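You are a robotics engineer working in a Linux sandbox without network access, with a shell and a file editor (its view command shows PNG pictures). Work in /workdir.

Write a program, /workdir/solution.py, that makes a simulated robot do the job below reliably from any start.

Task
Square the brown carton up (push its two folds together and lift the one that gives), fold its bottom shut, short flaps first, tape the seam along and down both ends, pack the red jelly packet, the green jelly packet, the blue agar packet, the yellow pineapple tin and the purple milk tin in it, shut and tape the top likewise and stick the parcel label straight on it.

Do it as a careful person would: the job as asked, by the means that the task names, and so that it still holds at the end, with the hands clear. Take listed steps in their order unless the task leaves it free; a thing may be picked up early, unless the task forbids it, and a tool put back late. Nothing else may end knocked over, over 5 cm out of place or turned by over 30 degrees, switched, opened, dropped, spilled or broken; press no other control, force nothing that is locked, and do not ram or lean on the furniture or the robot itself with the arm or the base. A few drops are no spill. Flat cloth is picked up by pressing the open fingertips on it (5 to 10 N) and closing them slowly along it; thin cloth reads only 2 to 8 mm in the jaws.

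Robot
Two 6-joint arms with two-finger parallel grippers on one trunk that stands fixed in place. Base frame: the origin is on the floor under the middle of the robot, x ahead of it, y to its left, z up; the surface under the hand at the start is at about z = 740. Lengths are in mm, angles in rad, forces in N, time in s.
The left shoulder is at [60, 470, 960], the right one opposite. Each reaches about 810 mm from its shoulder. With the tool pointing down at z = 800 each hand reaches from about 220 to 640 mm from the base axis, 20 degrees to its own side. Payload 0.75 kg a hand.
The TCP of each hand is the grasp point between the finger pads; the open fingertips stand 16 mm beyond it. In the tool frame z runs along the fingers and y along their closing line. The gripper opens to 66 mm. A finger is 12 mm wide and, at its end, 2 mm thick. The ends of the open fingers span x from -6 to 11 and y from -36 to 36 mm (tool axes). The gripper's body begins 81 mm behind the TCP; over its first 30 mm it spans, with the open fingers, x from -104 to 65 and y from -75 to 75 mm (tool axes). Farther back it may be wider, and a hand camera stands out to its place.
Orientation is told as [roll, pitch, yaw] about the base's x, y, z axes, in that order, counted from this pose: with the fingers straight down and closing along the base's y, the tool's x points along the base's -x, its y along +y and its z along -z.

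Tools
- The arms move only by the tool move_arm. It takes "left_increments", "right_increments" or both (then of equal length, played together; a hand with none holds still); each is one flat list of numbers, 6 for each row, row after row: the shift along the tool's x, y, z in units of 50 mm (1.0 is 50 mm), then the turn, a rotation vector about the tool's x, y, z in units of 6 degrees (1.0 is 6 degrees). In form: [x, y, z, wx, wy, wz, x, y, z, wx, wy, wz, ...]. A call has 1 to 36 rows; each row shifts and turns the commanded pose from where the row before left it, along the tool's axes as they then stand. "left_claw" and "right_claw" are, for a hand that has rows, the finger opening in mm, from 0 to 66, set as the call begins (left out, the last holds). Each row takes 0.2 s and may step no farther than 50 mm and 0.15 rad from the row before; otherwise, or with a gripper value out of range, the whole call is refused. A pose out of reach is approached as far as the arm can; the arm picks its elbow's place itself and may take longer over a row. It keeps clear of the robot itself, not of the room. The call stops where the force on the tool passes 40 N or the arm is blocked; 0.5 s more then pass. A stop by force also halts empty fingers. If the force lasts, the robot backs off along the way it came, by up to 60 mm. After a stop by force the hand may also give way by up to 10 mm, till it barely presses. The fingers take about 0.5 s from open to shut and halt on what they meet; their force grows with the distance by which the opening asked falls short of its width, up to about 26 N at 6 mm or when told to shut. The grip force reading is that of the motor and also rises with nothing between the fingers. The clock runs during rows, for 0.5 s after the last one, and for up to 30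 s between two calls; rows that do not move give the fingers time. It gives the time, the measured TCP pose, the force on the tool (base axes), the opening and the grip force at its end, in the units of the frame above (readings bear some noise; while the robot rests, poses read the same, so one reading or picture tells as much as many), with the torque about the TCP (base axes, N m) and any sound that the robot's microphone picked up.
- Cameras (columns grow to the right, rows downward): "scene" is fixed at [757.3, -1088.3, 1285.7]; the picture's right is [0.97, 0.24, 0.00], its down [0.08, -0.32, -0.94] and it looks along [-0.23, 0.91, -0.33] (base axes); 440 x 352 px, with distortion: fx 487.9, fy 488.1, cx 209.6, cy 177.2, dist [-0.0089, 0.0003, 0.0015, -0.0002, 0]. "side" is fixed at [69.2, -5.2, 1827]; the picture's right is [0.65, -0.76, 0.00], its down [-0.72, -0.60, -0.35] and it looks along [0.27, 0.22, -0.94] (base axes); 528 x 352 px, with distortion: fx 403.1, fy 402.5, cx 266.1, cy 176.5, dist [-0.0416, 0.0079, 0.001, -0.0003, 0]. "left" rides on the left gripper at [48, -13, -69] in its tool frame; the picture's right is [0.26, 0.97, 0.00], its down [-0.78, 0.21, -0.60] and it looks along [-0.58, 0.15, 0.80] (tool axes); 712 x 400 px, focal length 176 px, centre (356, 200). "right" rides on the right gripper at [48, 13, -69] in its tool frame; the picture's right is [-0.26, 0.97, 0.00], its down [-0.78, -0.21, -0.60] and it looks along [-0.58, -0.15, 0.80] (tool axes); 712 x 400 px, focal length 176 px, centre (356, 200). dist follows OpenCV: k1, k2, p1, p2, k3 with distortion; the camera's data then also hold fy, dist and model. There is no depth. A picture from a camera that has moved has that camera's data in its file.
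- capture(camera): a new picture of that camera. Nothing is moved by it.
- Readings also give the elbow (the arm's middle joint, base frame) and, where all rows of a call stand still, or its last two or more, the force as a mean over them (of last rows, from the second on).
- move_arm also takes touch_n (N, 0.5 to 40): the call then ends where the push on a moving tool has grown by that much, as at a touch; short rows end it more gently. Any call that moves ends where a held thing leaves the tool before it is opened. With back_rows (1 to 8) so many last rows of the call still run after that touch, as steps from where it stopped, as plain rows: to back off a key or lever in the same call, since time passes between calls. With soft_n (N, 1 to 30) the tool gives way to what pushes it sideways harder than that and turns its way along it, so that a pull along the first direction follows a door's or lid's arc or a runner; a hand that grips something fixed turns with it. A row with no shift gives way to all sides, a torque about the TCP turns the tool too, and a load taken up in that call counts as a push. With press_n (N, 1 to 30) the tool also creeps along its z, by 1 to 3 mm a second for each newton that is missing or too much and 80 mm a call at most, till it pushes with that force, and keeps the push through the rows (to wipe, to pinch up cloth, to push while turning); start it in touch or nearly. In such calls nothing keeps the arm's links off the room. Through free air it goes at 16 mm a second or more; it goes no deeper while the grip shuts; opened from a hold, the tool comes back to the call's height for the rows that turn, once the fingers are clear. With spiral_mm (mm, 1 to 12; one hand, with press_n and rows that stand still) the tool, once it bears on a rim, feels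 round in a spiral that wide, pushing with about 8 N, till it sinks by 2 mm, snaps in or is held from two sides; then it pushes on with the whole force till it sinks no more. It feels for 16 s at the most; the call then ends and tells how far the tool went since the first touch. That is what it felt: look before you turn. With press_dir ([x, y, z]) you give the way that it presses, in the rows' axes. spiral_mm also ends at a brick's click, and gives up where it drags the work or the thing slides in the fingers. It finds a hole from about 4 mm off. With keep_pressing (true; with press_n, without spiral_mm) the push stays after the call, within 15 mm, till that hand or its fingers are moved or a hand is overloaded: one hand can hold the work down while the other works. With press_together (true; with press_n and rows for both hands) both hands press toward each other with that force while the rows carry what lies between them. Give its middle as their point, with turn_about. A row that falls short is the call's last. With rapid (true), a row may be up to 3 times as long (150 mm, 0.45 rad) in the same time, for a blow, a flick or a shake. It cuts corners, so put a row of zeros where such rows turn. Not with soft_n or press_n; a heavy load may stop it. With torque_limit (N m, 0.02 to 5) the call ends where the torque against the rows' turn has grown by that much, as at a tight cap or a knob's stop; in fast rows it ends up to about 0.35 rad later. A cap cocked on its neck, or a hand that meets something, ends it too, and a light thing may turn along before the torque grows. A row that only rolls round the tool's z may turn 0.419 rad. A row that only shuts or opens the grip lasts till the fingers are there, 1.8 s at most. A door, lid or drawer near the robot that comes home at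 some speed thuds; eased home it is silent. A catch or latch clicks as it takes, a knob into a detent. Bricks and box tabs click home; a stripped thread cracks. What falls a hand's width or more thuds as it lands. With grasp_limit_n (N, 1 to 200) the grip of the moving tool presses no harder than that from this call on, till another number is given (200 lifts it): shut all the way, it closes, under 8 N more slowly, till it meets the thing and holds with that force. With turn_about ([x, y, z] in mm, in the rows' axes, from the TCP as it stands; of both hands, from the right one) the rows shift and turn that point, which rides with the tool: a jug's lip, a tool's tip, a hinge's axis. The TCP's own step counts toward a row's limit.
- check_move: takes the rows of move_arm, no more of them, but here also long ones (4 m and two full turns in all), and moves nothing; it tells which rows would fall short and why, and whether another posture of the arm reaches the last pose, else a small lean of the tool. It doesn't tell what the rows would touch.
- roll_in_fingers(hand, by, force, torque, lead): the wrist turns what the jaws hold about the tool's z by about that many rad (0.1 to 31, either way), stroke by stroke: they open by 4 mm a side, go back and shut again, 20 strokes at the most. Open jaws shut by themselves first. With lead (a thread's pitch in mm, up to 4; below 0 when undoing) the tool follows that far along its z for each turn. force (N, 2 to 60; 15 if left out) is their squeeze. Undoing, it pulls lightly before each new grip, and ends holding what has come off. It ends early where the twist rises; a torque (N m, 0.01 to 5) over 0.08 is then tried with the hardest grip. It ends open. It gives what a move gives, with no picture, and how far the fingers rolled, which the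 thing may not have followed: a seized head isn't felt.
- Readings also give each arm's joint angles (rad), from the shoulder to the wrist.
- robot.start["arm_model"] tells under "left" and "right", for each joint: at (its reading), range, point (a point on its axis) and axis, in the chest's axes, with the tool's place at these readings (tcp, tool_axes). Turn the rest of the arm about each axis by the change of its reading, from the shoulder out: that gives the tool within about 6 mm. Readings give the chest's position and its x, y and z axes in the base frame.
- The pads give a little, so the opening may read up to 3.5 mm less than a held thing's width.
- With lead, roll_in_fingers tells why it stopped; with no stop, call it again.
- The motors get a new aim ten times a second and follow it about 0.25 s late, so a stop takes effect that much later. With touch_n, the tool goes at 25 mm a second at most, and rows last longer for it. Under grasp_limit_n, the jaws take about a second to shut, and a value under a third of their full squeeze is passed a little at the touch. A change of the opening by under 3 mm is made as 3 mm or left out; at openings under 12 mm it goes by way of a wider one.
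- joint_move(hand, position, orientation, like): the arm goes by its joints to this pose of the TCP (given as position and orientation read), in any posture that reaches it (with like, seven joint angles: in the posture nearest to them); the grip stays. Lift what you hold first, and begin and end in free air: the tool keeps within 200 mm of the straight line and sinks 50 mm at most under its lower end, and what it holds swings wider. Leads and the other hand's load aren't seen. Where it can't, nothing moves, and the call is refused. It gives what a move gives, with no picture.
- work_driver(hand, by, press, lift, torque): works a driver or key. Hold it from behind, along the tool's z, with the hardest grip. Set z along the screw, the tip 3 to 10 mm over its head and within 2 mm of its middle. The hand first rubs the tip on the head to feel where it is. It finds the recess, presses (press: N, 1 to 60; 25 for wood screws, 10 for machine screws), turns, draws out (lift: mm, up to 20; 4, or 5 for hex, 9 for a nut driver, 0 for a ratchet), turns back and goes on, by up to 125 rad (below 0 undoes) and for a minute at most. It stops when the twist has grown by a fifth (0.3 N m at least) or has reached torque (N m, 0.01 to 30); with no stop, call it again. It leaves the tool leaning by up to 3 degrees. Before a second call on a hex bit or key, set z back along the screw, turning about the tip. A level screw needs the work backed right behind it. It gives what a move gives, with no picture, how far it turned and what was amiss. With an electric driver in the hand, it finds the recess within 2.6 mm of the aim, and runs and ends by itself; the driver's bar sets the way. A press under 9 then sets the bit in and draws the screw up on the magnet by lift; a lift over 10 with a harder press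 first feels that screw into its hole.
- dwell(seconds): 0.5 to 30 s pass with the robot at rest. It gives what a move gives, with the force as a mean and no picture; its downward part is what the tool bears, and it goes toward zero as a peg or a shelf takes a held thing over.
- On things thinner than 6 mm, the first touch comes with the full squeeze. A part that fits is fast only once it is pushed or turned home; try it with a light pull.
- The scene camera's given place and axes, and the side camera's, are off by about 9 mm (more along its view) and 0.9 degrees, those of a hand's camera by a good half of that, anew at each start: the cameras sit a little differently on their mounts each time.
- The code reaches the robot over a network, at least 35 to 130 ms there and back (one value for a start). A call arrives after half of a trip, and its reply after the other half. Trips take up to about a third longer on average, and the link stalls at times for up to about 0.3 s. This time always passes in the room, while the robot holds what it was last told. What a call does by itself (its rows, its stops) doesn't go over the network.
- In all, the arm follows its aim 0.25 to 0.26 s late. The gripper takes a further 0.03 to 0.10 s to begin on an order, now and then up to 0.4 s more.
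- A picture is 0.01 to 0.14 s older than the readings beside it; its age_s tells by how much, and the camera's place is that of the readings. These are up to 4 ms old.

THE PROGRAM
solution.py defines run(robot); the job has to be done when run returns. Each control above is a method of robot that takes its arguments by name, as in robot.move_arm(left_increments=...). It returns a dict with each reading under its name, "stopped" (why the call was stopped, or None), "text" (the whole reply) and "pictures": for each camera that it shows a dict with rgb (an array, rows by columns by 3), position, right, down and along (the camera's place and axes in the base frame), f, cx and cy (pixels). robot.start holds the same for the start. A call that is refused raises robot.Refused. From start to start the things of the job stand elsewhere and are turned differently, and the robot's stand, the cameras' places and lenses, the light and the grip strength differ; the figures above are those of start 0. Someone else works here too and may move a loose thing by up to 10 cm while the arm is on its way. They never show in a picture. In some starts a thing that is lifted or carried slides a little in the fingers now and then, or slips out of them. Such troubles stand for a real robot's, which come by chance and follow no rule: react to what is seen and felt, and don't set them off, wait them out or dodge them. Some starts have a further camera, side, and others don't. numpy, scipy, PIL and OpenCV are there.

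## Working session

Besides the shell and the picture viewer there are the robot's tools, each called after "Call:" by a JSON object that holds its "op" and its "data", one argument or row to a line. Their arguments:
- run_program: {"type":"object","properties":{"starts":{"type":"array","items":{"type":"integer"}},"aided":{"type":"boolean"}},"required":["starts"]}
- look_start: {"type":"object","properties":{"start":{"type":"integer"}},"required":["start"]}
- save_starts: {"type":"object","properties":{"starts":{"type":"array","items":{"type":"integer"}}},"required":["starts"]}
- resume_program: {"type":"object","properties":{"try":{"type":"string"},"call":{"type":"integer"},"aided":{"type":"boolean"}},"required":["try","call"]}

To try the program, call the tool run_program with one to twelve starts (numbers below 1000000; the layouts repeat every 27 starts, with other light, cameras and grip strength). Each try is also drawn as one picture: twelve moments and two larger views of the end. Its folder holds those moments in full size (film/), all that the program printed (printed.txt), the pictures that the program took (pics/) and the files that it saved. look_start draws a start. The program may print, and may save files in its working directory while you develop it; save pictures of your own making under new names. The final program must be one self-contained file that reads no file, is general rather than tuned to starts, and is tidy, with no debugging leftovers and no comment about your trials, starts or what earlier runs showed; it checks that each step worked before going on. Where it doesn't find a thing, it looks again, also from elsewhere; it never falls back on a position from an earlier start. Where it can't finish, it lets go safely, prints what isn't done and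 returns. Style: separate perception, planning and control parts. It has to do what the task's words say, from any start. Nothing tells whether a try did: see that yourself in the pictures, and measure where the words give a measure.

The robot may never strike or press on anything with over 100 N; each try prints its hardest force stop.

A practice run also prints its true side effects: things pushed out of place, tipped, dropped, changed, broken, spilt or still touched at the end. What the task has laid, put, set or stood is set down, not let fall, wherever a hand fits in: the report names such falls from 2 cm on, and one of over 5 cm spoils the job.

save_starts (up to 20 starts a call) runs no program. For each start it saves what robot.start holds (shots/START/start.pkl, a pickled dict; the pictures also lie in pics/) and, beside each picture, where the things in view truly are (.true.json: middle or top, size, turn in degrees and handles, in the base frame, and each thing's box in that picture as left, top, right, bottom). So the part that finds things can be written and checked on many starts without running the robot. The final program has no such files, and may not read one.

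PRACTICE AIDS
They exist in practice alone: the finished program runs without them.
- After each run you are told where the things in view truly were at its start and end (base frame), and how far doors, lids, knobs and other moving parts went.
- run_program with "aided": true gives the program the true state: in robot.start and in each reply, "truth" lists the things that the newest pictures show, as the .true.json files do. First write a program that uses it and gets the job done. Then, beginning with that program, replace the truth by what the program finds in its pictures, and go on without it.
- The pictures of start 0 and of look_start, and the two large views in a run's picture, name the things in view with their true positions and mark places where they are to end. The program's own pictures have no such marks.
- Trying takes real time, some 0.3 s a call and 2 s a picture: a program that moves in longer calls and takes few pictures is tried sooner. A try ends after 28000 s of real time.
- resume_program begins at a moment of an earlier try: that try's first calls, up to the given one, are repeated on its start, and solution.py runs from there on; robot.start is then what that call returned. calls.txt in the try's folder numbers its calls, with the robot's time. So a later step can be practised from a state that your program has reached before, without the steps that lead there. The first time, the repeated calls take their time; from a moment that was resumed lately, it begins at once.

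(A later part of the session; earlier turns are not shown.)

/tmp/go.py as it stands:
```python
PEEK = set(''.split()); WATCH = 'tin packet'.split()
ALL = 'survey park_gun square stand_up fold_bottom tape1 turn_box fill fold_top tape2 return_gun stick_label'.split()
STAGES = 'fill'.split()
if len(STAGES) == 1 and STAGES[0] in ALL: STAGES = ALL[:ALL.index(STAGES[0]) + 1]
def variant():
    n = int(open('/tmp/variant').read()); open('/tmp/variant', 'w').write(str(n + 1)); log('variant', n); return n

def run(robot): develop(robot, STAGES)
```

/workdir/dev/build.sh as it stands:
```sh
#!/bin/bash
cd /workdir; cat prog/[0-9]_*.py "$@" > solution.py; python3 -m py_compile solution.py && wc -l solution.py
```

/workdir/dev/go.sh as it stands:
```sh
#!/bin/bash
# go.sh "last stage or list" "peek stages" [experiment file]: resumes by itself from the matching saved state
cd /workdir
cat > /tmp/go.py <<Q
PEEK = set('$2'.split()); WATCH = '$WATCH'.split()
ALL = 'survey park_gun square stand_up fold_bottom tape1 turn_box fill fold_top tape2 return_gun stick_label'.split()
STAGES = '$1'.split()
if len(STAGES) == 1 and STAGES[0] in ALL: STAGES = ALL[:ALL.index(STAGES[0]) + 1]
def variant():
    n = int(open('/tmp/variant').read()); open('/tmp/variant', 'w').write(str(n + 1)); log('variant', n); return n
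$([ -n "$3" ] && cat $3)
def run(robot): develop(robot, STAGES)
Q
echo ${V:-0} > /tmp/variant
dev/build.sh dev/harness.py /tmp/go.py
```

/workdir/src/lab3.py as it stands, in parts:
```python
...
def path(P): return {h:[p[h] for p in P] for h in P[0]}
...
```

```bash
cd /workdir; grep -n "gun\|GUN\|GRIP" prog/2_plan.py | head -60; sed -n '/^# ---- The tape gun/,/^# ---- /p' prog/2_plan.py | head -130
```

```text
155:# ---- The tape gun on the table ---------------------------------------------------------
157:GUN_WEIGHT, GUN_MIDDLE = 4.0, vec(56, 10, 37)
159:END_GRIP, TAPE_GRIP = 90.0, 60.0
160:GUN_TILT = USUAL_HOLD.tilt
163:def gun_park(goods):
164:    """A place for the gun beyond whatever stands on the right."""
168:def gun_return(home):
169:    """The gun's own place, or a finger's width off it where the box has come to stand close by."""
173:def gun_held(spot, flipped, grip, rise=0.0, pitch=0.0, nearer=0.0, pad=PAD_HEIGHT):
174:    """The fingers on the handle, so far from the gun's middle, which is raised about its roller.
176:    pitch leans the fingers toward the roller; nearer draws the gun along toward the robot.
178:    s, lever = -1 if flipped else 1, GUN_END + grip
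179:    u = s * (GUN_END - lever * cos(rise) + pad * sin(rise)) - nearer
184:    """Down well clear of the gun's side plate, then along the handle."""
185:    clear = gun_held(spot, flipped, max(grip, 74))
186:    return [raised(clear, 45), clear, gun_held(spot, flipped, grip)]
189:def gun_raising(spot, flipped):
190:    """The gun swings in the fingers till it nearly stands on its roller."""
192:    return [gun_held(spot, flipped, END_GRIP, 65 * k, 15 * k, nearer * k) for k in (0.2, 0.4, 0.6, 0.8, 1)]
195:def gun_laying(spot, flipped):
198:    return [gun_held(spot, flipped, END_GRIP, rise, 35 * rise / 65, nearer * share, 2 * GUN_AXIS - PAD_HEIGHT)
202:def gun_taking(spot):
203:    """The flipped gun swings to its working angle, and from there on turns with the hand."""
204:    return [gun_held(spot, True, TAPE_GRIP, rise, min(0, 90 - GUN_TILT - rise), -rise / 4)
208:def gun_upright(spot):
209:    return reaching(spot.at(-90, 0, 270), aim(spot.yaw, GUN_TILT), PAD)
447:# The roller's way: u, v, height over the top, the gun's lean, push along u, push down.
471:    """The left hand's open fingers press both long flaps down, then lean out of the gun's way."""
486:SHOWING_GUN = reaching(vec(400, -235, TABLE + 270), aim(75, GUN_TILT), PAD)
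493:def gun_glance(number):
494:    return {'left': glance(SHOWING_GUN.p - 60 * Z, aim(-80, 55), (-30, 0, 250), number)}
585:def obstacles(goods, label, gun_spot, box):
590:        Obstacle(gun_spot.shifted(v=17), 2 * GUN_END, 130, 2 * GUN_AXIS),
# ---- The tape gun on the table ---------------------------------------------------------

GUN_WEIGHT, GUN_MIDDLE = 4.0, vec(56, 10, 37)
PAD, PAD_HEIGHT = vec(0, 0, 9), 24.0
END_GRIP, TAPE_GRIP = 90.0, 60.0
GUN_TILT = USUAL_HOLD.tilt


def gun_park(goods):
    """A place for the gun beyond whatever stands on the right."""
    return Spot(485, min(-430, min(spot.y for spot in goods) - 135), 0)


def gun_return(home):
    """The gun's own place, or a finger's width off it where the box has come to stand close by."""
    return replace(home, y=home.y - np.clip(home.y + 215, 0, 15))


def gun_held(spot, flipped, grip, rise=0.0, pitch=0.0, nearer=0.0, pad=PAD_HEIGHT):
    """The fingers on the handle, so far from the gun's middle, which is raised about its roller.

    pitch leans the fingers toward the roller; nearer draws the gun along toward the robot.
    """
    s, lever = -1 if flipped else 1, GUN_END + grip
    u = s * (GUN_END - lever * cos(rise) + pad * sin(rise)) - nearer
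    return reaching(spot.at(u, 0, lever * sin(rise) + pad * cos(rise)), aim(spot.yaw, s * pitch), PAD)


def to_handle(spot, flipped, grip):
    """Down well clear of the gun's side plate, then along the handle."""
    clear = gun_held(spot, flipped, max(grip, 74))
    return [raised(clear, 45), clear, gun_held(spot, flipped, grip)]


def gun_raising(spot, flipped):
    """The gun swings in the fingers till it nearly stands on its roller."""
    nearer = -30 if flipped else spot.x - 400
    return [gun_held(spot, flipped, END_GRIP, 65 * k, 15 * k, nearer * k) for k in (0.2, 0.4, 0.6, 0.8, 1)]


def gun_laying(spot, flipped):
    """The reverse of raising: the roller touches down first and is drawn to its place."""
    nearer = 25 if flipped else max(-25, spot.x - 415)
    return [gun_held(spot, flipped, END_GRIP, rise, 35 * rise / 65, nearer * share, 2 * GUN_AXIS - PAD_HEIGHT)
            for rise, share in ((65, 1), (55, 0.95), (42, 0.9), (28, 0.85), (14, 0.7), (5, 0), (-0.4, 0))]


def gun_taking(spot):
    """The flipped gun swings to its working angle, and from there on turns with the hand."""
    return [gun_held(spot, True, TAPE_GRIP, rise, min(0, 90 - GUN_TILT - rise), -rise / 4)
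            for rise in (0, 12, 25, 37, 45, 65)]


def gun_upright(spot):
    return reaching(spot.at(-90, 0, 270), aim(spot.yaw, GUN_TILT), PAD)


# ---- Squaring the carton and standing it up --------------------------------------------
```

```bash
cd /workdir; sed -n 105,121p runs/111_start1010/calls.txt | paste - - -; cat tools/mont.py | head -30; python3 - <<'Q'
import sys; sys.path.insert(0,'/workdir/tools')
import cv2, numpy as np
d='/workdir/runs/111_start1010/pics/'
ims=[cv2.imread(d+f+'.png')[:300] for f in ('138_right','149_left','151_left','153_left','169_right','171_right')]
cv2.imwrite('/workdir/view/m.png',np.vstack([np.hstack(ims[i:i+2]) for i in (0,2,4)]))
Q
```

```text
105 264.4 s move_arm	106 269.4 s move_arm	107 275.2 s dwell
108 278.2 s move_arm	109 282.1 s move_arm	110 282.4 s capture
111 282.7 s capture	112 286.8 s move_arm	113 287.1 s capture
114 288.9 s move_arm	115 291.1 s move_arm	116 295.1 s move_arm
117 298.3 s move_arm	118 299.7 s move_arm	119 301.5 s move_arm
120 307.7 s move_arm	121 309.9 s move_arm	
import sys, numpy as np, cv2
def mont(files, cols, scale=1.0, out='view/m.png', labels=None):
    ims=[cv2.imread(f) if isinstance(f,str) else f for f in files]
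    ims=[cv2.resize(i,None,fx=scale,fy=scale,interpolation=cv2.INTER_CUBIC if scale>1 else cv2.INTER_AREA) for i in ims]
    h=max(i.shape[0] for i in ims); w=max(i.shape[1] for i in ims)
    rows=(len(ims)+cols-1)//cols
    M=np.zeros((rows*h,cols*w,3),np.uint8)
    for k,i in enumerate(ims):
        r,c=divmod(k,cols); M[r*h:r*h+i.shape[0],c*w:c*w+i.shape[1]]=i
        lab=labels[k] if labels else (files[k].split('/')[-1] if isinstance(files[k],str) else str(k))
        cv2.putText(M,lab,(c*w+3,r*h+12),cv2.FONT_HERSHEY_SIMPLEX,0.42,(0,255,255),1)
    cv2.imwrite(out,M)
if __name__=='__main__':
    mont(sys.argv[4:],int(sys.argv[2]),float(sys.argv[3]),sys.argv[1])
```

View /workdir/view/m.png

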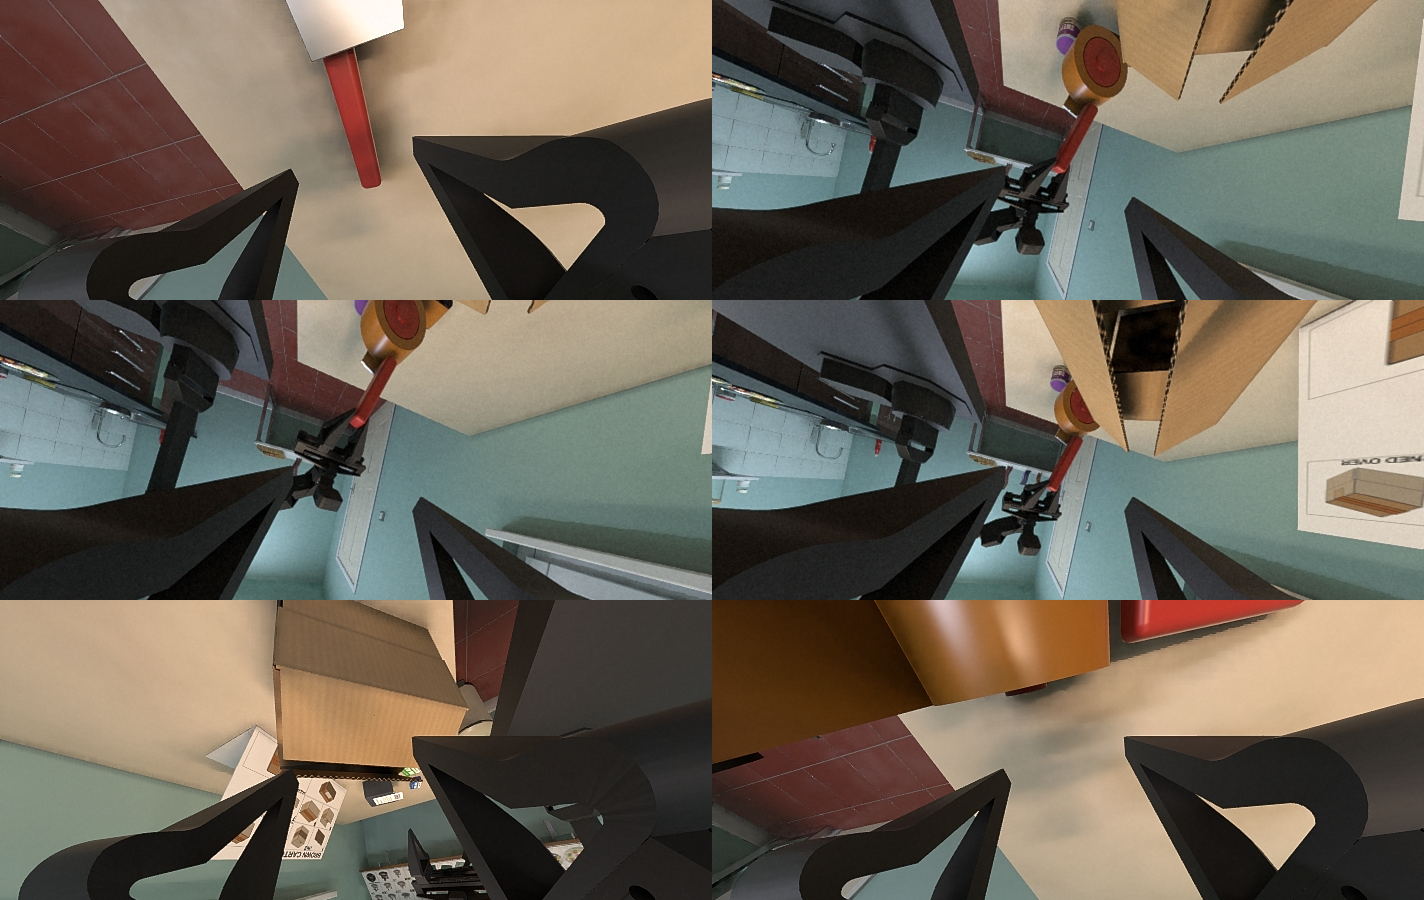

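```bash
cd /workdir; grep -H -E "STOP|LETGO|CHECK|TROUBLE" runs/10[0-9]_*/log.txt | cut -c1-190 | tail -60
```

```text
runs/100_start141/log.txt:TROUBLE tape1 Trouble('end')
runs/101_start147/log.txt:#198 fill l [392 286 793] e[13 0 22] F[4 -2 4] g62/0  STOP stopped in row 7 (left hand): the force on the tool passed its limit at 42 N (the readings are from after
runs/101_start147/log.txt:   LETGO Stopped('stopped in row 7 (left hand): the force on the tool passed its limit at 42 N (the readings 
runs/101_start147/log.txt:   CHECK shows_in_box False
runs/101_start147/log.txt:TROUBLE return_gun Trouble('the tape gun cannot be turned over')
runs/102_start166/log.txt:#103 fold_bottom l [477 47 964] e[68 66 41] F[0 1 -3] g4/0 | r [381 -105 957] e[-7 -28 33] F[4 3 -1] g5/0  STOP stopped in row 14 (left hand): the arm was blocked (
runs/102_start166/log.txt:   LETGO Stopped('stopped in row 14 (left hand): the arm was blocked (hand on something outside); the command
runs/102_start166/log.txt:#120 fold_bottom l [479 77 927] e[50 64 4] F[2 0 -2] g5/0 | r [453 -103 929] e[32 -53 6] F[7 3 -2] g5/0  STOP stopped in row 18 (left hand): the arm was blocked (ha
runs/102_start166/log.txt:   LETGO Stopped('stopped in row 18 (left hand): the arm was blocked (hand on something outside); the command
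runs/102_start166/log.txt:#137 fold_bottom l [478 76 918] e[51 60 -5] F[1 -1 -3] g4/0 | r [462 -104 918] e[39 -56 -5] F[1 1 -2] g4/0  STOP stopped in row 20 (left hand): the arm was blocked 
runs/102_start166/log.txt:   LETGO Stopped('stopped in row 20 (left hand): the arm was blocked (hand on something outside); the command
runs/102_start166/log.txt:TROUBLE fold_bottom Trouble('the long flaps do not fold')
runs/102_start172/log.txt:#186 fill l [361 244 842] e[ 1 1 -113] F[-3 1 0] g32/0  STOP stopped in row 4 (left hand): the held thing left the tool; the commanded pose is now the measured one
runs/102_start172/log.txt:   LETGO Stopped('stopped in row 4 (left hand): the held thing left the tool; the commanded pose is now the m
runs/102_start172/log.txt:   CHECK shows_in_box False
runs/102_start179/log.txt:#117 tape1 r [522 -434 790] e[4 1 17] F[4 0 -5] g51/0  STOP stopped in row 5 (right hand): the force on the tool passed its limit at 40 N (the readings are from aft
runs/102_start179/log.txt:   LETGO Stopped('stopped in row 5 (right hand): the force on the tool passed its limit at 40 N (the readings
runs/102_start179/log.txt:   CHECK ends_are_taped False
runs/102_start179/log.txt:   CHECK ends_are_taped False
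runs/102_start179/log.txt:   LETGO Mishap('the fingers do not hold the green jelly packet')
runs/102_start179/log.txt:   CHECK shows_in_box False
runs/102_start180/log.txt:#207 fill l [477 419 799] e[14 4 26] F[-1 -1 3] g61/0  STOP stopped in row 7 (left hand): the force on the tool passed its limit at 40 N (the readings are from afte
runs/102_start180/log.txt:   LETGO Stopped('stopped in row 7 (left hand): the force on the tool passed its limit at 40 N (the readings 
runs/102_start180/log.txt:   CHECK shows_in_box False
runs/102_start184/log.txt:#81 stand_up l [368 -3 818] e[1 1 -1] F[-1 0 1] g3/14 | r [367 -215 818] e[2 2 -1] F[0 0 1] g3/12  STOP stopped in row 1 (right hand): the held thing left the tool;
runs/102_start184/log.txt:   LETGO Stopped('stopped in row 1 (right hand): the held thing left the tool; the commanded pose is now the 
runs/102_start184/log.txt:#258 fill l [309 342 878] e[ 0 2 -77] F[-2 0 0] g24/0  STOP stopped in row 5 (left hand): the held thing left the tool; the commanded pose is now the measured one
runs/102_start184/log.txt:   LETGO Stopped('stopped in row 5 (left hand): the held thing left the tool; the commanded pose is now the m
runs/102_start184/log.txt:   CHECK shows_in_box False
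runs/102_start184/log.txt:#344 tape2 r [517 -630 867] e[-28 -1 94] F[-4 2 -1] g22/0  STOP stopped in row 10 (right hand): the held thing left the tool; the commanded pose is now the measured
runs/102_start184/log.txt:   LETGO Stopped('stopped in row 10 (right hand): the held thing left the tool; the commanded pose is now the
runs/102_start185/log.txt:TROUBLE tape1 Trouble('the box is not to be found')
runs/102_start186/log.txt:   LETGO Mishap('the fingers do not hold the green jelly packet')
runs/102_start186/log.txt:   CHECK shows_in_box False
runs/102_start187/log.txt:   CHECK fit_to_tape False
runs/102_start187/log.txt:   LETGO Mishap('the gun lies badly in the fingers')
runs/102_start187/log.txt:   CHECK seam_is_taped False
runs/102_start187/log.txt:   CHECK ends_are_taped False
runs/102_start187/log.txt:   LETGO Mishap('the fingers do not hold the yellow pineapple tin')
runs/102_start187/log.txt:   CHECK shows_in_box False
runs/106_start184/log.txt:#356 tape2 r [414 -629 960] e[1 0 5] F[0 1 0] g0/24  STOP stopped in row 28 (right hand): the held thing left the tool; the commanded pose is now the measured one
runs/106_start184/log.txt:   LETGO Stopped('stopped in row 28 (right hand): the held thing left the tool; the commanded pose is now the
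runs/106_start184/log.txt:TROUBLE return_gun Trouble('the tape gun is not to be found')
runs/108_start184/log.txt:TROUBLE tape2 Trouble('end')
runs/109_start200/log.txt:#117 tape1 r [484 -435 890] e[26 0 -26] F[-1 0 0] g0/10  STOP stopped in row 10 (right hand): the held thing left the tool; the commanded pose is now the measured o
runs/109_start200/log.txt:   LETGO Stopped('stopped in row 10 (right hand): the held thing left the tool; the commanded pose is now the
runs/109_start200/log.txt:   CHECK ends_are_taped False
runs/109_start200/log.txt:   CHECK ends_are_taped False
runs/109_start206/log.txt:   LETGO Mishap('the fingers do not hold the purple milk tin')
runs/109_start206/log.txt:   CHECK shows_in_box False
runs/109_start207/log.txt:#215 fill l [367 455 788] e[5 14 19] F[0 0 6] g61/0  STOP stopped in row 7 (left hand): the force on the tool passed its limit at 57 N (the readings are from after 
runs/109_start207/log.txt:   LETGO Stopped('stopped in row 7 (left hand): the force on the tool passed its limit at 57 N (the readings 
runs/109_start207/log.txt:   CHECK shows_in_box False
```

```bash
cd /workdir; sed -n 1,155p prog/2_plan.py
```

```text
# ======================================================================================
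# Planning
# ======================================================================================

# ---- From tool poses to rows of joint angles -------------------------------------------

@dataclass(frozen=True)
class Way:
    """A tool pose to go to, with the push to be exerted there (base axes)."""
    p: np.ndarray
    R: np.ndarray
    push: np.ndarray = field(default_factory=ZERO.copy)
    wrist_up: bool = False
    by_joints: bool = False


@dataclass(frozen=True)
class Row:
    q: np.ndarray
    push: np.ndarray

    def toward(self, other, share):
        return Row(self.q + (other.q - self.q) * share, self.push + (other.push - self.push) * share)


def solve(hand, p, R, wrist_up):
    q = inverse(hand, p, R, wrist_up)
    if q is None:
        raise Unreachable(f'the {hand} hand cannot reach {np.round(p).tolist()}')
    return q


def leg(hand, start, way):
    """The row for each share of the leg from start to way: straight, or by the joints."""
    end = Row(solve(hand, way.p, way.R, way.wrist_up), way.push)
    if way.by_joints or way.wrist_up != (start.q[4] < 0):
        return lambda share: start.toward(end, share)
    first = forward(hand, start.q)
    spin = rotvec(first.R.T @ way.R)

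    def row(share):
        p, R = first.p + (way.p - first.p) * share, first.R @ turn(spin * share)
        return replace(start.toward(end, share), q=solve(hand, p, R, way.wrist_up))
    return row


def pieces(hand, a, b, step, spin):
    """Into how many rows the stretch between two rows has to be cut."""
    pa, pb = forward(hand, a.q), forward(hand, b.q)
    return max(np.linalg.norm(pb.p - pa.p) / step, np.abs(b.q - a.q).max() / 0.2,
               np.linalg.norm(rotvec(pa.R.T @ pb.R)) / (spin * DEG), 1e-3)


def plan_rows(starts, ways, step, spin):
    """Cut the hands' ways into rows; the n-th ways of both hands are reached together."""
    ways = {hand: w if isinstance(w, list) else [w] for hand, w in ways.items()}
    rows = [starts]
    for n in range(max(map(len, ways.values()))):
        legs = {hand: leg(hand, rows[-1][hand], w[min(n, len(w) - 1)]) for hand, w in ways.items()}
        count = int(np.ceil(max(pieces(hand, rows[-1][hand], legs[hand](1), step, spin)
                                for hand in ways)))
        for k in range(1, count + 1):
            last, new = rows[-1], {hand: legs[hand](k / count) for hand in ways}
            if any(np.abs(new[hand].q - last[hand].q).max() > 2.5 for hand in ways):
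                raise Unreachable('a wrist would have to turn past its stop')
            cuts = int(np.ceil(max(pieces(hand, last[hand], new[hand], step, spin)
                                   for hand in ways) / 1.15))
            rows += [{hand: last[hand].toward(new[hand], c / cuts) for hand in ways}
                     for c in range(1, cuts + 1)]
    return rows[1:]


# ---- Ways that many steps share --------------------------------------------------------

def reaching(point, R, contact=(0, 0, TIP), push=ZERO, **options):
    """The way that brings a point of the tool (the fingertips, unless told) to a point."""
    return Way(point - R @ vec(*contact), R, push, **options)


def raised(way, by):
    return replace(way, p=way.p + Z * by, push=ZERO)


def drawn_back(way, by):
    return replace(way, p=way.p - way.R[:, 2] * by, push=ZERO)


def both(steps):
    """A list of {hand: way} as {hand: list of ways}."""
    return {hand: [step[hand] for step in steps] for hand in steps[0]}


def firsts(ways):
    return {hand: series[0] for hand, series in ways.items()}


def within_reach(hand, way):
    q = inverse(hand, way.p, way.R, way.wrist_up)
    return q is not None and q[2] > 0.75


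def passable(hand, ways):
    """Whether the arm can follow these ways, from the first one on."""
    try:
        plan_rows({hand: Row(solve(hand, ways[0].p, ways[0].R, False), ZERO)}, {hand: ways[1:]}, 10, 6)
    except Unreachable:
        return False
    return all(within_reach(hand, way) for way in ways)


def highest(hand, way, height):
    """The way raised to a height over the table, or as near to that as the arm reaches."""
    for rise in np.arange(TABLE + height - way.p[2], 0, -10):
        if within_reach(hand, raised(way, rise)):
            return raised(way, rise)
    return raised(way, 0)


def getting_clear(hand, way, height):
    """Back along the fingers, as far as the arm reaches, and then up."""
    back = next((w for w in (drawn_back(way, by) for by in (50, 25)) if within_reach(hand, w)), raised(way, 0))
    return [back, highest(hand, back, height)]


def over_the_top(hand, start, end, height):
    """Up, across by the joints and down again."""
    return [highest(hand, start, height), replace(highest(hand, end, height), by_joints=True), end]


def at_joints(hand, q):
    """A way by the joints; q is given for the right arm and mirrored for the left."""
    posture = forward(hand, for_hand(hand, q))
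    return Way(posture.p, posture.R, by_joints=True)


SURVEY = [vec(*q) for q in (
    (0.30, 0.05, 1.75, 0.00, 1.10, 0.10), (0.55, 0.11, 1.87, 0.18, 0.55, -0.43),
    (0.72, -0.09, 2.05, 0.79, 0.33, 0.36), (0.93, 0.12, 1.62, -0.14, 1.31, 1.07),
    (0.01, 0.64, 1.18, 1.06, 1.71, 1.90), (-0.14, 0.52, 1.46, 0.87, 1.63, -0.25),
    (-0.18, 0.58, 1.51, 0.98, 1.69, -1.77), (0.11, 0.52, 1.38, 0.47, 1.76, -2.81),
    (-0.01, -0.09, 2.47, 1.90, 0.55, -2.54), (0.76, 0.35, 1.36, -0.10, 1.14, -2.52),
    (0.35, 0.20, 1.55, 0.00, 1.20, -0.20))]

REST = vec(0.25, -0.15, 1.75, 0.0, 1.25, 0.0)
LOOKOUTS = [REST + vec(swing, 0, 0, 0, 0.2, 0) for swing in (0.5, 0.1, -0.3)]
GLANCES = ((0, 0, 0), (70, 0, 50), (-70, 0, 50), (0, 80, 50), (0, -80, 50), (0, 0, 110))


def glance(point, R, ahead, number):
    """Looking at a point that lies ahead (tool axes); later glances come from other places."""
    return reaching(point, R, vec(*ahead) + GLANCES[number % len(GLANCES)])


# ---- The tape gun on the table ---------------------------------------------------------
```

```bash
cd /workdir; ls runs/111_start1008/pics | grep png | tr '\n' ' '; echo; wc -l runs/111_start100[01478]/calls.txt; sed -n '/^# ---- Packing/,/^# ---- Folding the top/p' prog/2_plan.py; grep -n "^# ----" prog/2_plan.py
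```

```text
000_left.png 000_right.png 000_scene.png 000_side.png 004_left.png 005_right.png 008_left.png 009_right.png 011_left.png 012_right.png 015_left.png 016_right.png 018_left.png 019_right.png 022_left.png 023_right.png 025_left.png 026_right.png 029_left.png 030_right.png 032_left.png 033_right.png 036_left.png 037_right.png 040_left.png 041_right.png 045_right.png 063_right.png 067_left.png 068_right.png 076_left.png 077_right.png 094_left.png 096_right.png 114_left.png 115_right.png 124_left.png 125_right.png 134_left.png 135_right.png 137_right.png 147_left.png 150_left.png 179_left.png 180_right.png 182_left.png 183_right.png 195_left.png 196_right.png 206_left.png 207_right.png 216_left.png 217_right.png 220_left.png 226_right.png 233_left.png 235_left.png 241_right.png 248_left.png 250_left.png 261_left.png 263_left.png 265_left.png 271_right.png 278_left.png 280_left.png 286_right.png 292_left.png 295_right.png 301_left.png 307_right.png 309_left.png 310_right.png 327_left.png 328_right.png 330_right.png 340_left.png 342_left.png 369_left.png 370_right.png 372_left.png 373_right.png 376_right.png 390_right.png 393_left.png 394_right.png 397_left.png 414_right.png 
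  407 runs/111_start1000/calls.txt
  361 runs/111_start1001/calls.txt
  372 runs/111_start1004/calls.txt
  358 runs/111_start1007/calls.txt
  369 runs/111_start1008/calls.txt
 1867 total
# ---- Packing ---------------------------------------------------------------------------

@dataclass(frozen=True)
class Cell:
    """A good's place in the box, and how the hand tilts along it and leans off its wall."""
    u: float
    v: float
    tilt: float
    lean: float


CELLS = dict(zip(GOODS, (Cell(62, 33, 28, 19), Cell(62, -33, 28, -19), Cell(-66, -30, 8, -12),
                         Cell(-70, 32, 8, 19), Cell(-12, 15, 0, 15))))
CARRYING = 215.0


def nearer_hand(spot):
    return 'left' if spot.y > 0 else 'right'


@dataclass(frozen=True)
class Obstacle:
    """A block on the table that the hand has to keep out of."""
    spot: Spot
    length: float
    width: float
    height: float

    def distance(self, points):
        local = (points - self.spot.at(height=self.height / 2)) @ about(Z, self.spot.yaw)
        beyond = np.abs(local) - vec(self.length, self.width, self.height) / 2
        return (np.linalg.norm(np.maximum(beyond, 0), axis=1) + np.minimum(beyond.max(1), 0)).min()


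PLATFORM = Obstacle(Spot(100, 0, 0), 200, 1200, 115)


def obstacles(goods, label, gun_spot, box):
    return [Obstacle(spot, good.length, good.width, good.height) for good, spot in goods.items()] + [
        PLATFORM,
        Obstacle(label, LABEL_LENGTH + 10, LABEL_WIDTH + 10, FEEDER + 5),
        Obstacle(label.shifted(u=25), 128, 130, FEEDER + 5),
        Obstacle(gun_spot.shifted(v=17), 2 * GUN_END, 130, 2 * GUN_AXIS),
        Obstacle(box.spot, LENGTH + 120, WIDTH + 10, box.top + 65),
        Obstacle(box.spot, LENGTH + 10, WIDTH + 120, box.top + 65)]


def hand_points(gap):
    """Points on the outside of the fingers, the gripper's body and the camera (tool axes)."""
    fingers = [(x * np.interp(back, (-TIP, 81), (6, 22)),
                y * (gap / 2 + np.interp(back, (-TIP, 0, 20, 40, 81), (2, 8, 20, 28, 42))), -back)
               for back in np.arange(-TIP, 81, 6) for x in (-1, 1) for y in (-1, 1)]
    body = [(x, y, z) for x in (-30, 0, 30) for y in (-75, -40, 0, 40, 75) for z in (-81, -115, -150)]
    ends = [(x, y, z - back) for x, z in ((-104, -85), (65, -62)) for y in (-30, 0, 30) for back in (0, 35, 70)]
    return np.array(fingers + body + ends)


def opening_for(good):
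    return good.width + 11


def grasps(good, spot):
    """Ways to take a good, each with how far it is from the plainest one."""
    tilt = CELLS[good].tilt
    if good.lid:
        usual = -80 if nearer_hand(spot) == 'left' else -20
        options = [(aim(usual + swivel, tilt), 0, abs(swivel) / 30) for swivel in (0, 20, -20, 40, -40, 60)]
    else:
        options = [(about(spot.U, lean) @ aim(spot.yaw + half_turn, tilt + more), back * cos(half_turn),
                    abs(lean) / 12 + abs(more) / 10 + back / 20 + half_turn / 90)
                   for lean in (0, 10, -10, 20, -20) for more in (0, 10, -10) for back in (0, 10)
                   for half_turn in (0, 180)]
    return [(Way(spot.at(-back, 0, good.height - 1 + 12 * abs(R[2, 1])), R), oddness) for R, back, oddness in options]


def picking(good, spot, around):
    """The plainest grasp that leaves the hand room among the obstacles around."""
    hand, points = nearer_hand(spot), hand_points(opening_for(good))

    def merit(grasp):
        way, oddness = grasp
        swept = np.vstack([points @ way.R.T + drawn_back(way, by).p for by in (0, 28, 55)])
        return min([7] + [obstacle.distance(swept) for obstacle in around]) - oddness
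    for way, _ in sorted(grasps(good, spot), key=merit, reverse=True):
        if passable(hand, [drawn_back(way, 85), way, *lifting(hand, way)]):
            return way
    raise Unreachable(f'the {good.name} lies out of reach')


def lifting(hand, way):
    """Straight off the table, then back along the fingers and up past the flaps."""
    return [raised(way, 30), *getting_clear(hand, raised(way, 30), CARRYING)]


def packing(box, good, middle):
    """The way that sets a good into its cell; middle is the good's, in the tool's axes."""
    cell, spot = CELLS[good], box.spot
    height = FLOOR + good.height / 2 + good.width / 2 * sin(abs(cell.lean)) + 3
    return reaching(spot.at(cell.u, cell.v, height), about(spot.U, cell.lean) @ aim(spot.yaw, cell.tilt), middle)


# ---- The label -------------------------------------------------------------------------

LABEL_V, LABEL_BITE = -30.0, 12.0


def at_label(spot, u, height, tilt=70):
    """The left fingers, one above the other, pointing along the label."""
    return reaching(spot.at(u, 0, height), aim(spot.yaw, tilt, 90), wrist_up=True)


def peeling(label):
    end = LABEL_BITE - LABEL_LENGTH / 2
    return [at_label(label, end - back, FEEDER + up)
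            for back, up in ((45, 22), (0, 2), (30, 12), (100, 42), (120, 102))]


def laying_label(box):
    """The drooping far end touches first; the hand then sinks and draws back."""
    line = box.spot.shifted(v=LABEL_V)
    return [at_label(line, u, box.top + over, tilt) for u, over, tilt in (
        (-26, 95, 70), (-26, 58, 70), (-32, 40, 68), (-40, 23, 65), (-44, 6, 62),
        (-44, 13, 62), (-80, 17, 62), (-130, 65, 62))]


def ready_to_dab(box):
    return box.tips(120, -100, 165, 60, 20)


def dabbing(box, u):
    return [box.tips(u, LABEL_V + v, over, box.spot.yaw + 90, 20, down)
            for v in (-18, 18) for over, down in ((14, 0), (2, 7), (14, 0))]
6:# ---- From tool poses to rows of joint angles -------------------------------------------
74:# ---- Ways that many steps share --------------------------------------------------------
155:# ---- The tape gun on the table ---------------------------------------------------------
212:# ---- Squaring the carton and standing it up --------------------------------------------
340:# ---- Flaps -----------------------------------------------------------------------------
445:# ---- Taping ----------------------------------------------------------------------------
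503:# ---- Turning the box over --------------------------------------------------------------
548:# ---- Packing ---------------------------------------------------------------------------
649:# ---- The label -------------------------------------------------------------------------
```

View /workdir/runs/111_start1008/film.png

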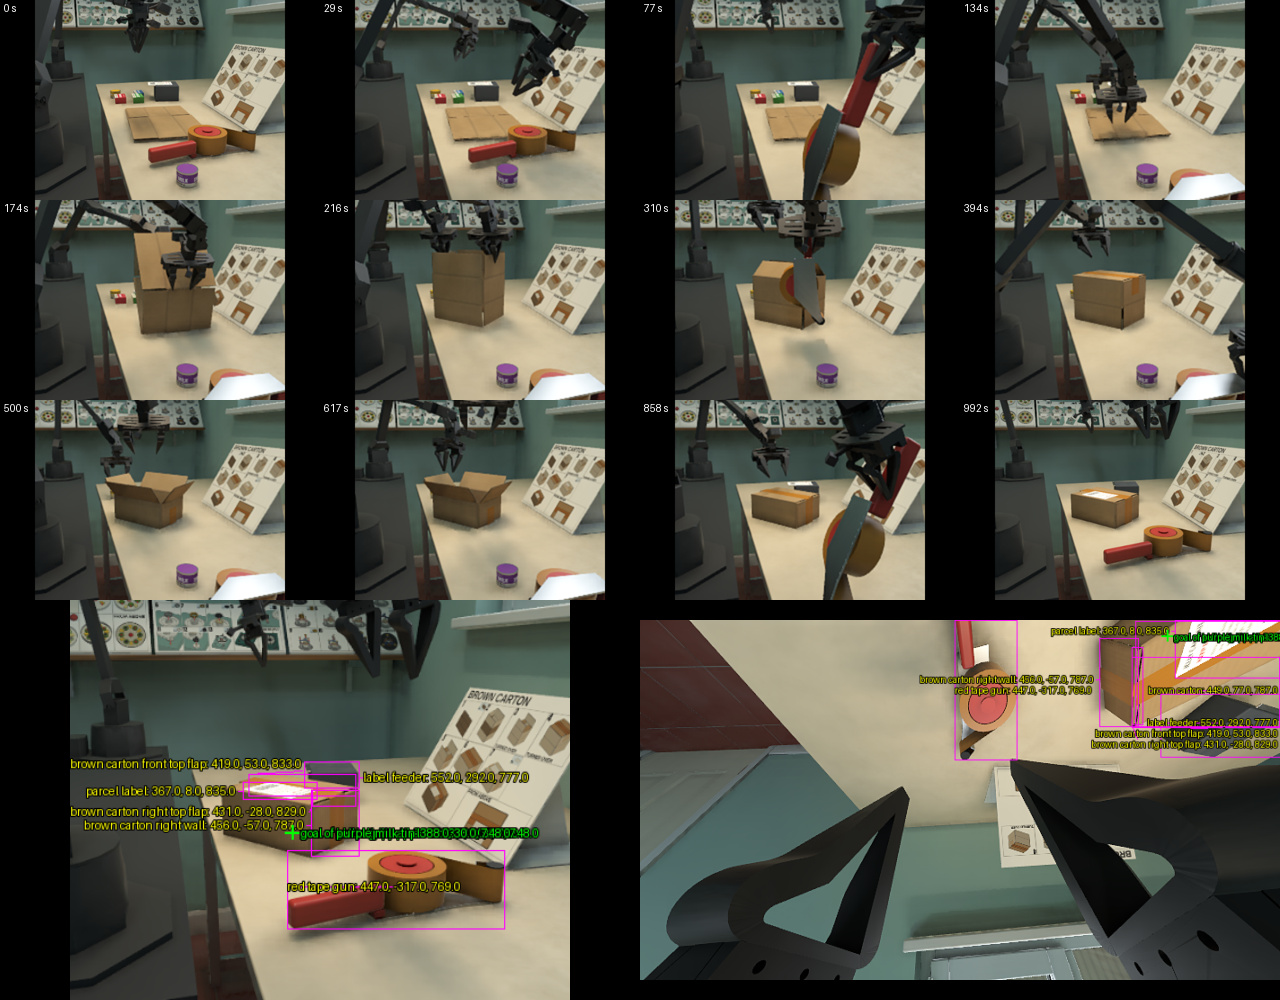

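```bash
cd /workdir; python3 - <<'Q'
import sys; sys.path.insert(0,'/workdir/tools')
import cv2, numpy as np
d='/workdir/runs/111_start1008/pics/'
ims=[cv2.imread(d+f+'.png')[:250] for f in ('233_left','235_left','241_right','248_left','250_left','261_left','263_left','265_left')]
cv2.imwrite('/workdir/view/m.png',np.vstack([np.hstack(ims[i:i+2]) for i in (0,2,4,6)]))
Q
sed -n 186,240p runs/111_start1008/calls.txt | paste - - - -
```

```text
186 505.4 s move_arm	187 508.7 s move_arm	188 510.9 s move_arm	189 513.1 s move_arm
190 513.4 s capture	191 518.0 s move_arm	192 519.9 s move_arm	193 521.2 s move_arm
194 523.8 s move_arm	195 526.2 s move_arm	196 526.5 s capture	197 529.5 s move_arm
198 529.7 s capture	199 532.2 s move_arm	200 535.3 s move_arm	201 538.3 s move_arm
202 540.7 s move_arm	203 542.3 s move_arm	204 542.5 s capture	205 546.9 s move_arm
206 548.7 s move_arm	207 550.0 s move_arm	208 552.4 s move_arm	209 554.8 s move_arm
210 555.0 s capture	211 558.4 s move_arm	212 558.7 s capture	213 561.0 s move_arm
214 564.1 s move_arm	215 569.4 s move_arm	216 571.4 s move_arm	217 573.2 s move_arm
218 575.1 s joint_move	219 579.2 s move_arm	220 581.3 s joint_move	221 584.3 s move_arm
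222 584.5 s capture	223 588.0 s move_arm	224 588.3 s capture	225 591.4 s move_arm
226 591.6 s capture	227 593.8 s move_arm	228 596.9 s move_arm	229 600.1 s move_arm
230 602.5 s move_arm	231 605.9 s move_arm	232 606.2 s capture	233 611.2 s move_arm
234 613.0 s move_arm	235 614.4 s move_arm	236 617.0 s move_arm	237 619.4 s move_arm
238 619.6 s capture	239 623.1 s move_arm	240 623.4 s capture	
```

View /workdir/view/m.png

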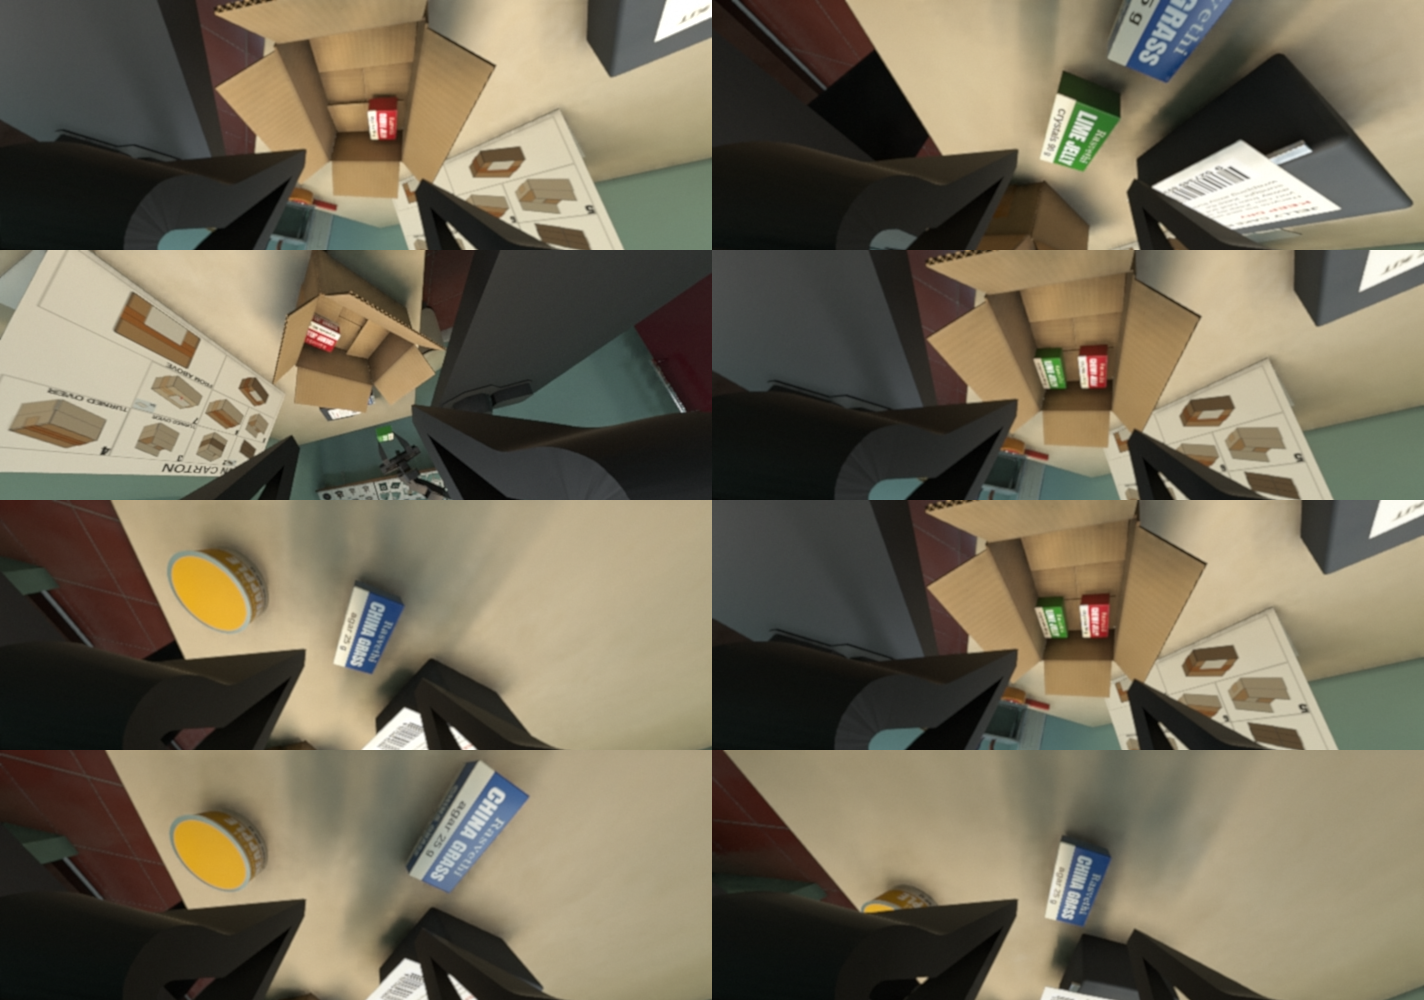

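```bash
cd /workdir; WATCH="green" dev/go.sh fill "fill" && grep -c "" solution.py
```

```text
2449 solution.py
2449
```

Call:
{"op": "run_program", "data": {
  "starts": [1008,1010],
  "aided": true
}}

```text
start 1008: the program ran to its end; ended at 573 s after 315 calls; force stops 0; side effects: pc green was dropped, not set down; picture: runs/112_start1008/film.png
truly, at the start (base frame, mm): brown carton middle [444.0, 38.0, 742.0], turned -95.0 degrees; red jelly packet middle [331.0, 286.0, 755.0], turned -94.0 degrees; brown carton inside top [404.0, 41.0, 818.0], turned -95.0 degrees; green jelly packet middle [411.0, 271.0, 755.0], turned -94.0 degrees; blue agar packet middle [436.0, 370.0, 752.0], turned -93.0 degrees; yellow pineapple tin middle [321.0, 373.0, 758.0], turned -80.0 degrees; purple milk tin middle [376.0, -450.0, 757.0], turned -90.0 degrees; parcel label middle [526.0, 297.0, 815.0], turned -101.0 degrees; label feeder middle [552.0, 292.0, 777.0], turned -101.0 degrees; brown carton back bottom flap middle [348.0, -105.0, 751.0], turned to 0.0 degrees (shut 90.0, open 0.0); brown carton right bottom flap middle [350.0, -135.0, 744.0], turned to -0.0 degrees (shut 90.0, open 0.0); brown carton back wall middle [432.0, -112.0, 751.0], turned to 178.0 degrees (shut 90.0, open 0.0); brown carton right wall middle [430.0, -142.0, 744.0], turned to 2.0 degrees (shut 90.0, open 0.0); brown carton front bottom flap middle [360.0, 44.0, 742.0], turned to 0.0 degrees (shut 90.0, open 0.0); brown carton left bottom flap middle [367.0, 74.0, 748.0], turned to 0.0 degrees (shut 90.0, open 0.0); brown carton left wall middle [446.0, 68.0, 748.0], turned to 2.0 degrees (shut 90.0, open 0.0)
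truly, at the end (base frame, mm): brown carton middle [450.0, 76.0, 787.0], turned -51.0 degrees; red jelly packet middle [456.0, 4.0, 762.0], turned -51.0 degrees; brown carton inside top [390.0, 28.0, 748.0], turned -51.0 degrees; green jelly packet middle [390.0, -52.0, 762.0], turned -51.0 degrees; blue agar packet middle [324.0, 55.0, 759.0], turned -51.0 degrees; yellow pineapple tin middle [377.0, 100.0, 765.0], turned -53.0 degrees; purple milk tin middle [407.0, 46.0, 761.0], turned -65.0 degrees; parcel label middle [526.0, 297.0, 815.0], turned -101.0 degrees; brown carton back top flap middle [315.0, -41.0, 862.0], turned to -40.1 degrees (shut 90.0, open 0.0); brown carton right top flap middle [475.0, -76.0, 859.0], turned to -38.8 degrees (shut 90.0, open 0.0); brown carton back wall middle [334.0, -25.0, 787.0], turned to 92.6 degrees (shut 90.0, open 0.0); brown carton right wall middle [459.0, -58.0, 787.0], turned to 87.4 degrees (shut 90.0, open 0.0); brown carton front top flap middle [468.0, 90.0, 864.0], turned to -36.1 degrees (shut 90.0, open 0.0); brown carton left top flap middle [310.0, 126.0, 860.0], turned to -37.0 degrees (shut 90.0, open 0.0); brown carton right bottom flap middle [434.0, -29.0, 746.0], turned to 89.9 degrees (shut 90.0, open 0.0); brown carton back bottom flap middle [364.0, -1.0, 742.0], turned to 90.1 degrees (shut 90.0, open 0.0)
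truly, parts that move: brown carton back bottom flap turns from 90 (shut) to 0 (open) degrees: 0 at the start, -1.5 to 90.4 on the way, 90.1 at the end; brown carton right bottom flap turns from 90 (shut) to 0 (open) degrees: -0 at the start, -1.1 to 172 on the way, 89.9 at the end; brown carton back wall turns from 90 (shut) to 0 (open) degrees: 178 at the start, 45 to 178 on the way, 92.6 at the end; brown carton right wall turns from 90 (shut) to 0 (open) degrees: 2 at the start, 2 to 135 on the way, 87.4 at the end; brown carton front bottom flap turns from 90 (shut) to 0 (open) degrees: 0 at the start, -1.4 to 90.4 on the way, 90.2 at the end; brown carton left bottom flap turns from 90 (shut) to 0 (open) degrees: 0 at the start, -1.5 to 171.6 on the way, 89.9 at the end; brown carton left wall turns from 90 (shut) to 0 (open) degrees: 2 at the start, 2 to 135 on the way, 87.4 at the end; brown carton back top flap turns from 90 (shut) to 0 (open) degrees: 0 at the start, -79 to 3 on the way, -40.1 at the end
survey 36; park_gun 52; square 78; stand_up 94; fold_bottom 110; tape1 152; turn_box 174; fill 315;

start 1010: the program ran to its end; ended at 605 s after 324 calls; force stops 0; side effects: none; picture: runs/112_start1010/film.png
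truly, at the start (base frame, mm): red jelly packet middle [332.0, 435.0, 755.0], turned -93.0 degrees; brown carton inside top [428.0, 182.0, 818.0], turned -89.0 degrees; green jelly packet middle [410.0, 397.0, 755.0], turned -83.0 degrees; blue agar packet middle [423.0, 553.0, 752.0], turned -107.0 degrees; yellow pineapple tin middle [318.0, 554.0, 758.0], turned -92.0 degrees; purple milk tin middle [383.0, -297.0, 757.0], turned -110.0 degrees; parcel label middle [529.0, 473.0, 815.0], turned -103.0 degrees; brown carton back bottom flap middle [386.0, 32.0, 751.0], turned to 0.0 degrees (shut 90.0, open 0.0); brown carton right bottom flap middle [390.0, 2.0, 744.0], turned to -0.0 degrees (shut 90.0, open 0.0); brown carton back wall middle [470.0, 33.0, 751.0], turned to 178.0 degrees (shut 90.0, open 0.0); brown carton front bottom flap middle [384.0, 181.0, 742.0], turned to 0.0 degrees (shut 90.0, open 0.0); brown carton left bottom flap middle [387.0, 212.0, 748.0], turned to 0.0 degrees (shut 90.0, open 0.0); red tape gun middle [460.0, -165.0, 769.0], turned 10.0 degrees; brown carton back top flap middle [554.0, 34.0, 751.0], turned to 0.0 degrees (shut 90.0, open 0.0); brown carton left wall middle [467.0, 213.0, 748.0], turned to 2.0 degrees (shut 90.0, open 0.0); label feeder middle [554.0, 467.0, 777.0], turned -103.0 degrees
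truly, at the end (base frame, mm): brown carton middle [456.0, 55.0, 787.0], turned -51.0 degrees; red jelly packet middle [459.0, -17.0, 762.0], turned -51.0 degrees; brown carton inside top [396.0, 7.0, 748.0], turned -51.0 degrees; green jelly packet middle [403.0, -65.0, 762.0], turned -54.0 degrees; blue agar packet middle [336.0, 32.0, 759.0], turned -52.0 degrees; yellow pineapple tin middle [383.0, 79.0, 765.0], turned -66.0 degrees; purple milk tin middle [409.0, 23.0, 763.0], turned -100.0 degrees; parcel label middle [529.0, 473.0, 815.0], turned -103.0 degrees; brown carton back top flap middle [321.0, -62.0, 862.0], turned to -41.7 degrees (shut 90.0, open 0.0); brown carton right top flap middle [482.0, -97.0, 858.0], turned to -40.6 degrees (shut 90.0, open 0.0); brown carton back wall middle [341.0, -46.0, 787.0], turned to 92.6 degrees (shut 90.0, open 0.0); brown carton right wall middle [465.0, -79.0, 787.0], turned to 87.4 degrees (shut 90.0, open 0.0); brown carton front top flap middle [474.0, 69.0, 864.0], turned to -36.3 degrees (shut 90.0, open 0.0); brown carton left top flap middle [315.0, 105.0, 859.0], turned to -38.5 degrees (shut 90.0, open 0.0); brown carton right bottom flap middle [440.0, -50.0, 746.0], turned to 90.0 degrees (shut 90.0, open 0.0); brown carton back bottom flap middle [370.0, -22.0, 742.0], turned to 90.2 degrees (shut 90.0, open 0.0)
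truly, parts that move: brown carton back bottom flap turns from 90 (shut) to 0 (open) degrees: 0 at the start, 0 to 90.6 on the way, 90.2 at the end; brown carton right bottom flap turns from 90 (shut) to 0 (open) degrees: -0 at the start, -1 to 172 on the way, 90 at the end; brown carton back wall turns from 90 (shut) to 0 (open) degrees: 178 at the start, 45 to 178 on the way, 92.6 at the end; brown carton front bottom flap turns from 90 (shut) to 0 (open) degrees: 0 at the start, 0 to 90.6 on the way, 90.3 at the end; brown carton left bottom flap turns from 90 (shut) to 0 (open) degrees: 0 at the start, -1.4 to 172 on the way, 90 at the end; brown carton back top flap turns from 90 (shut) to 0 (open) degrees: 0 at the start, -81.8 to 1.7 on the way, -41.7 at the end; brown carton left wall turns from 90 (shut) to 0 (open) degrees: 2 at the start, 2 to 135 on the way, 87.4 at the end; brown carton left top flap turns from 90 (shut) to 0 (open) degrees: 0 at the start, -75.5 to 0.3 on the way, -38.5 at the end
survey 36; park_gun 52; square 79; stand_up 95; fold_bottom 111; tape1 153; turn_box 175; fill 324;
```

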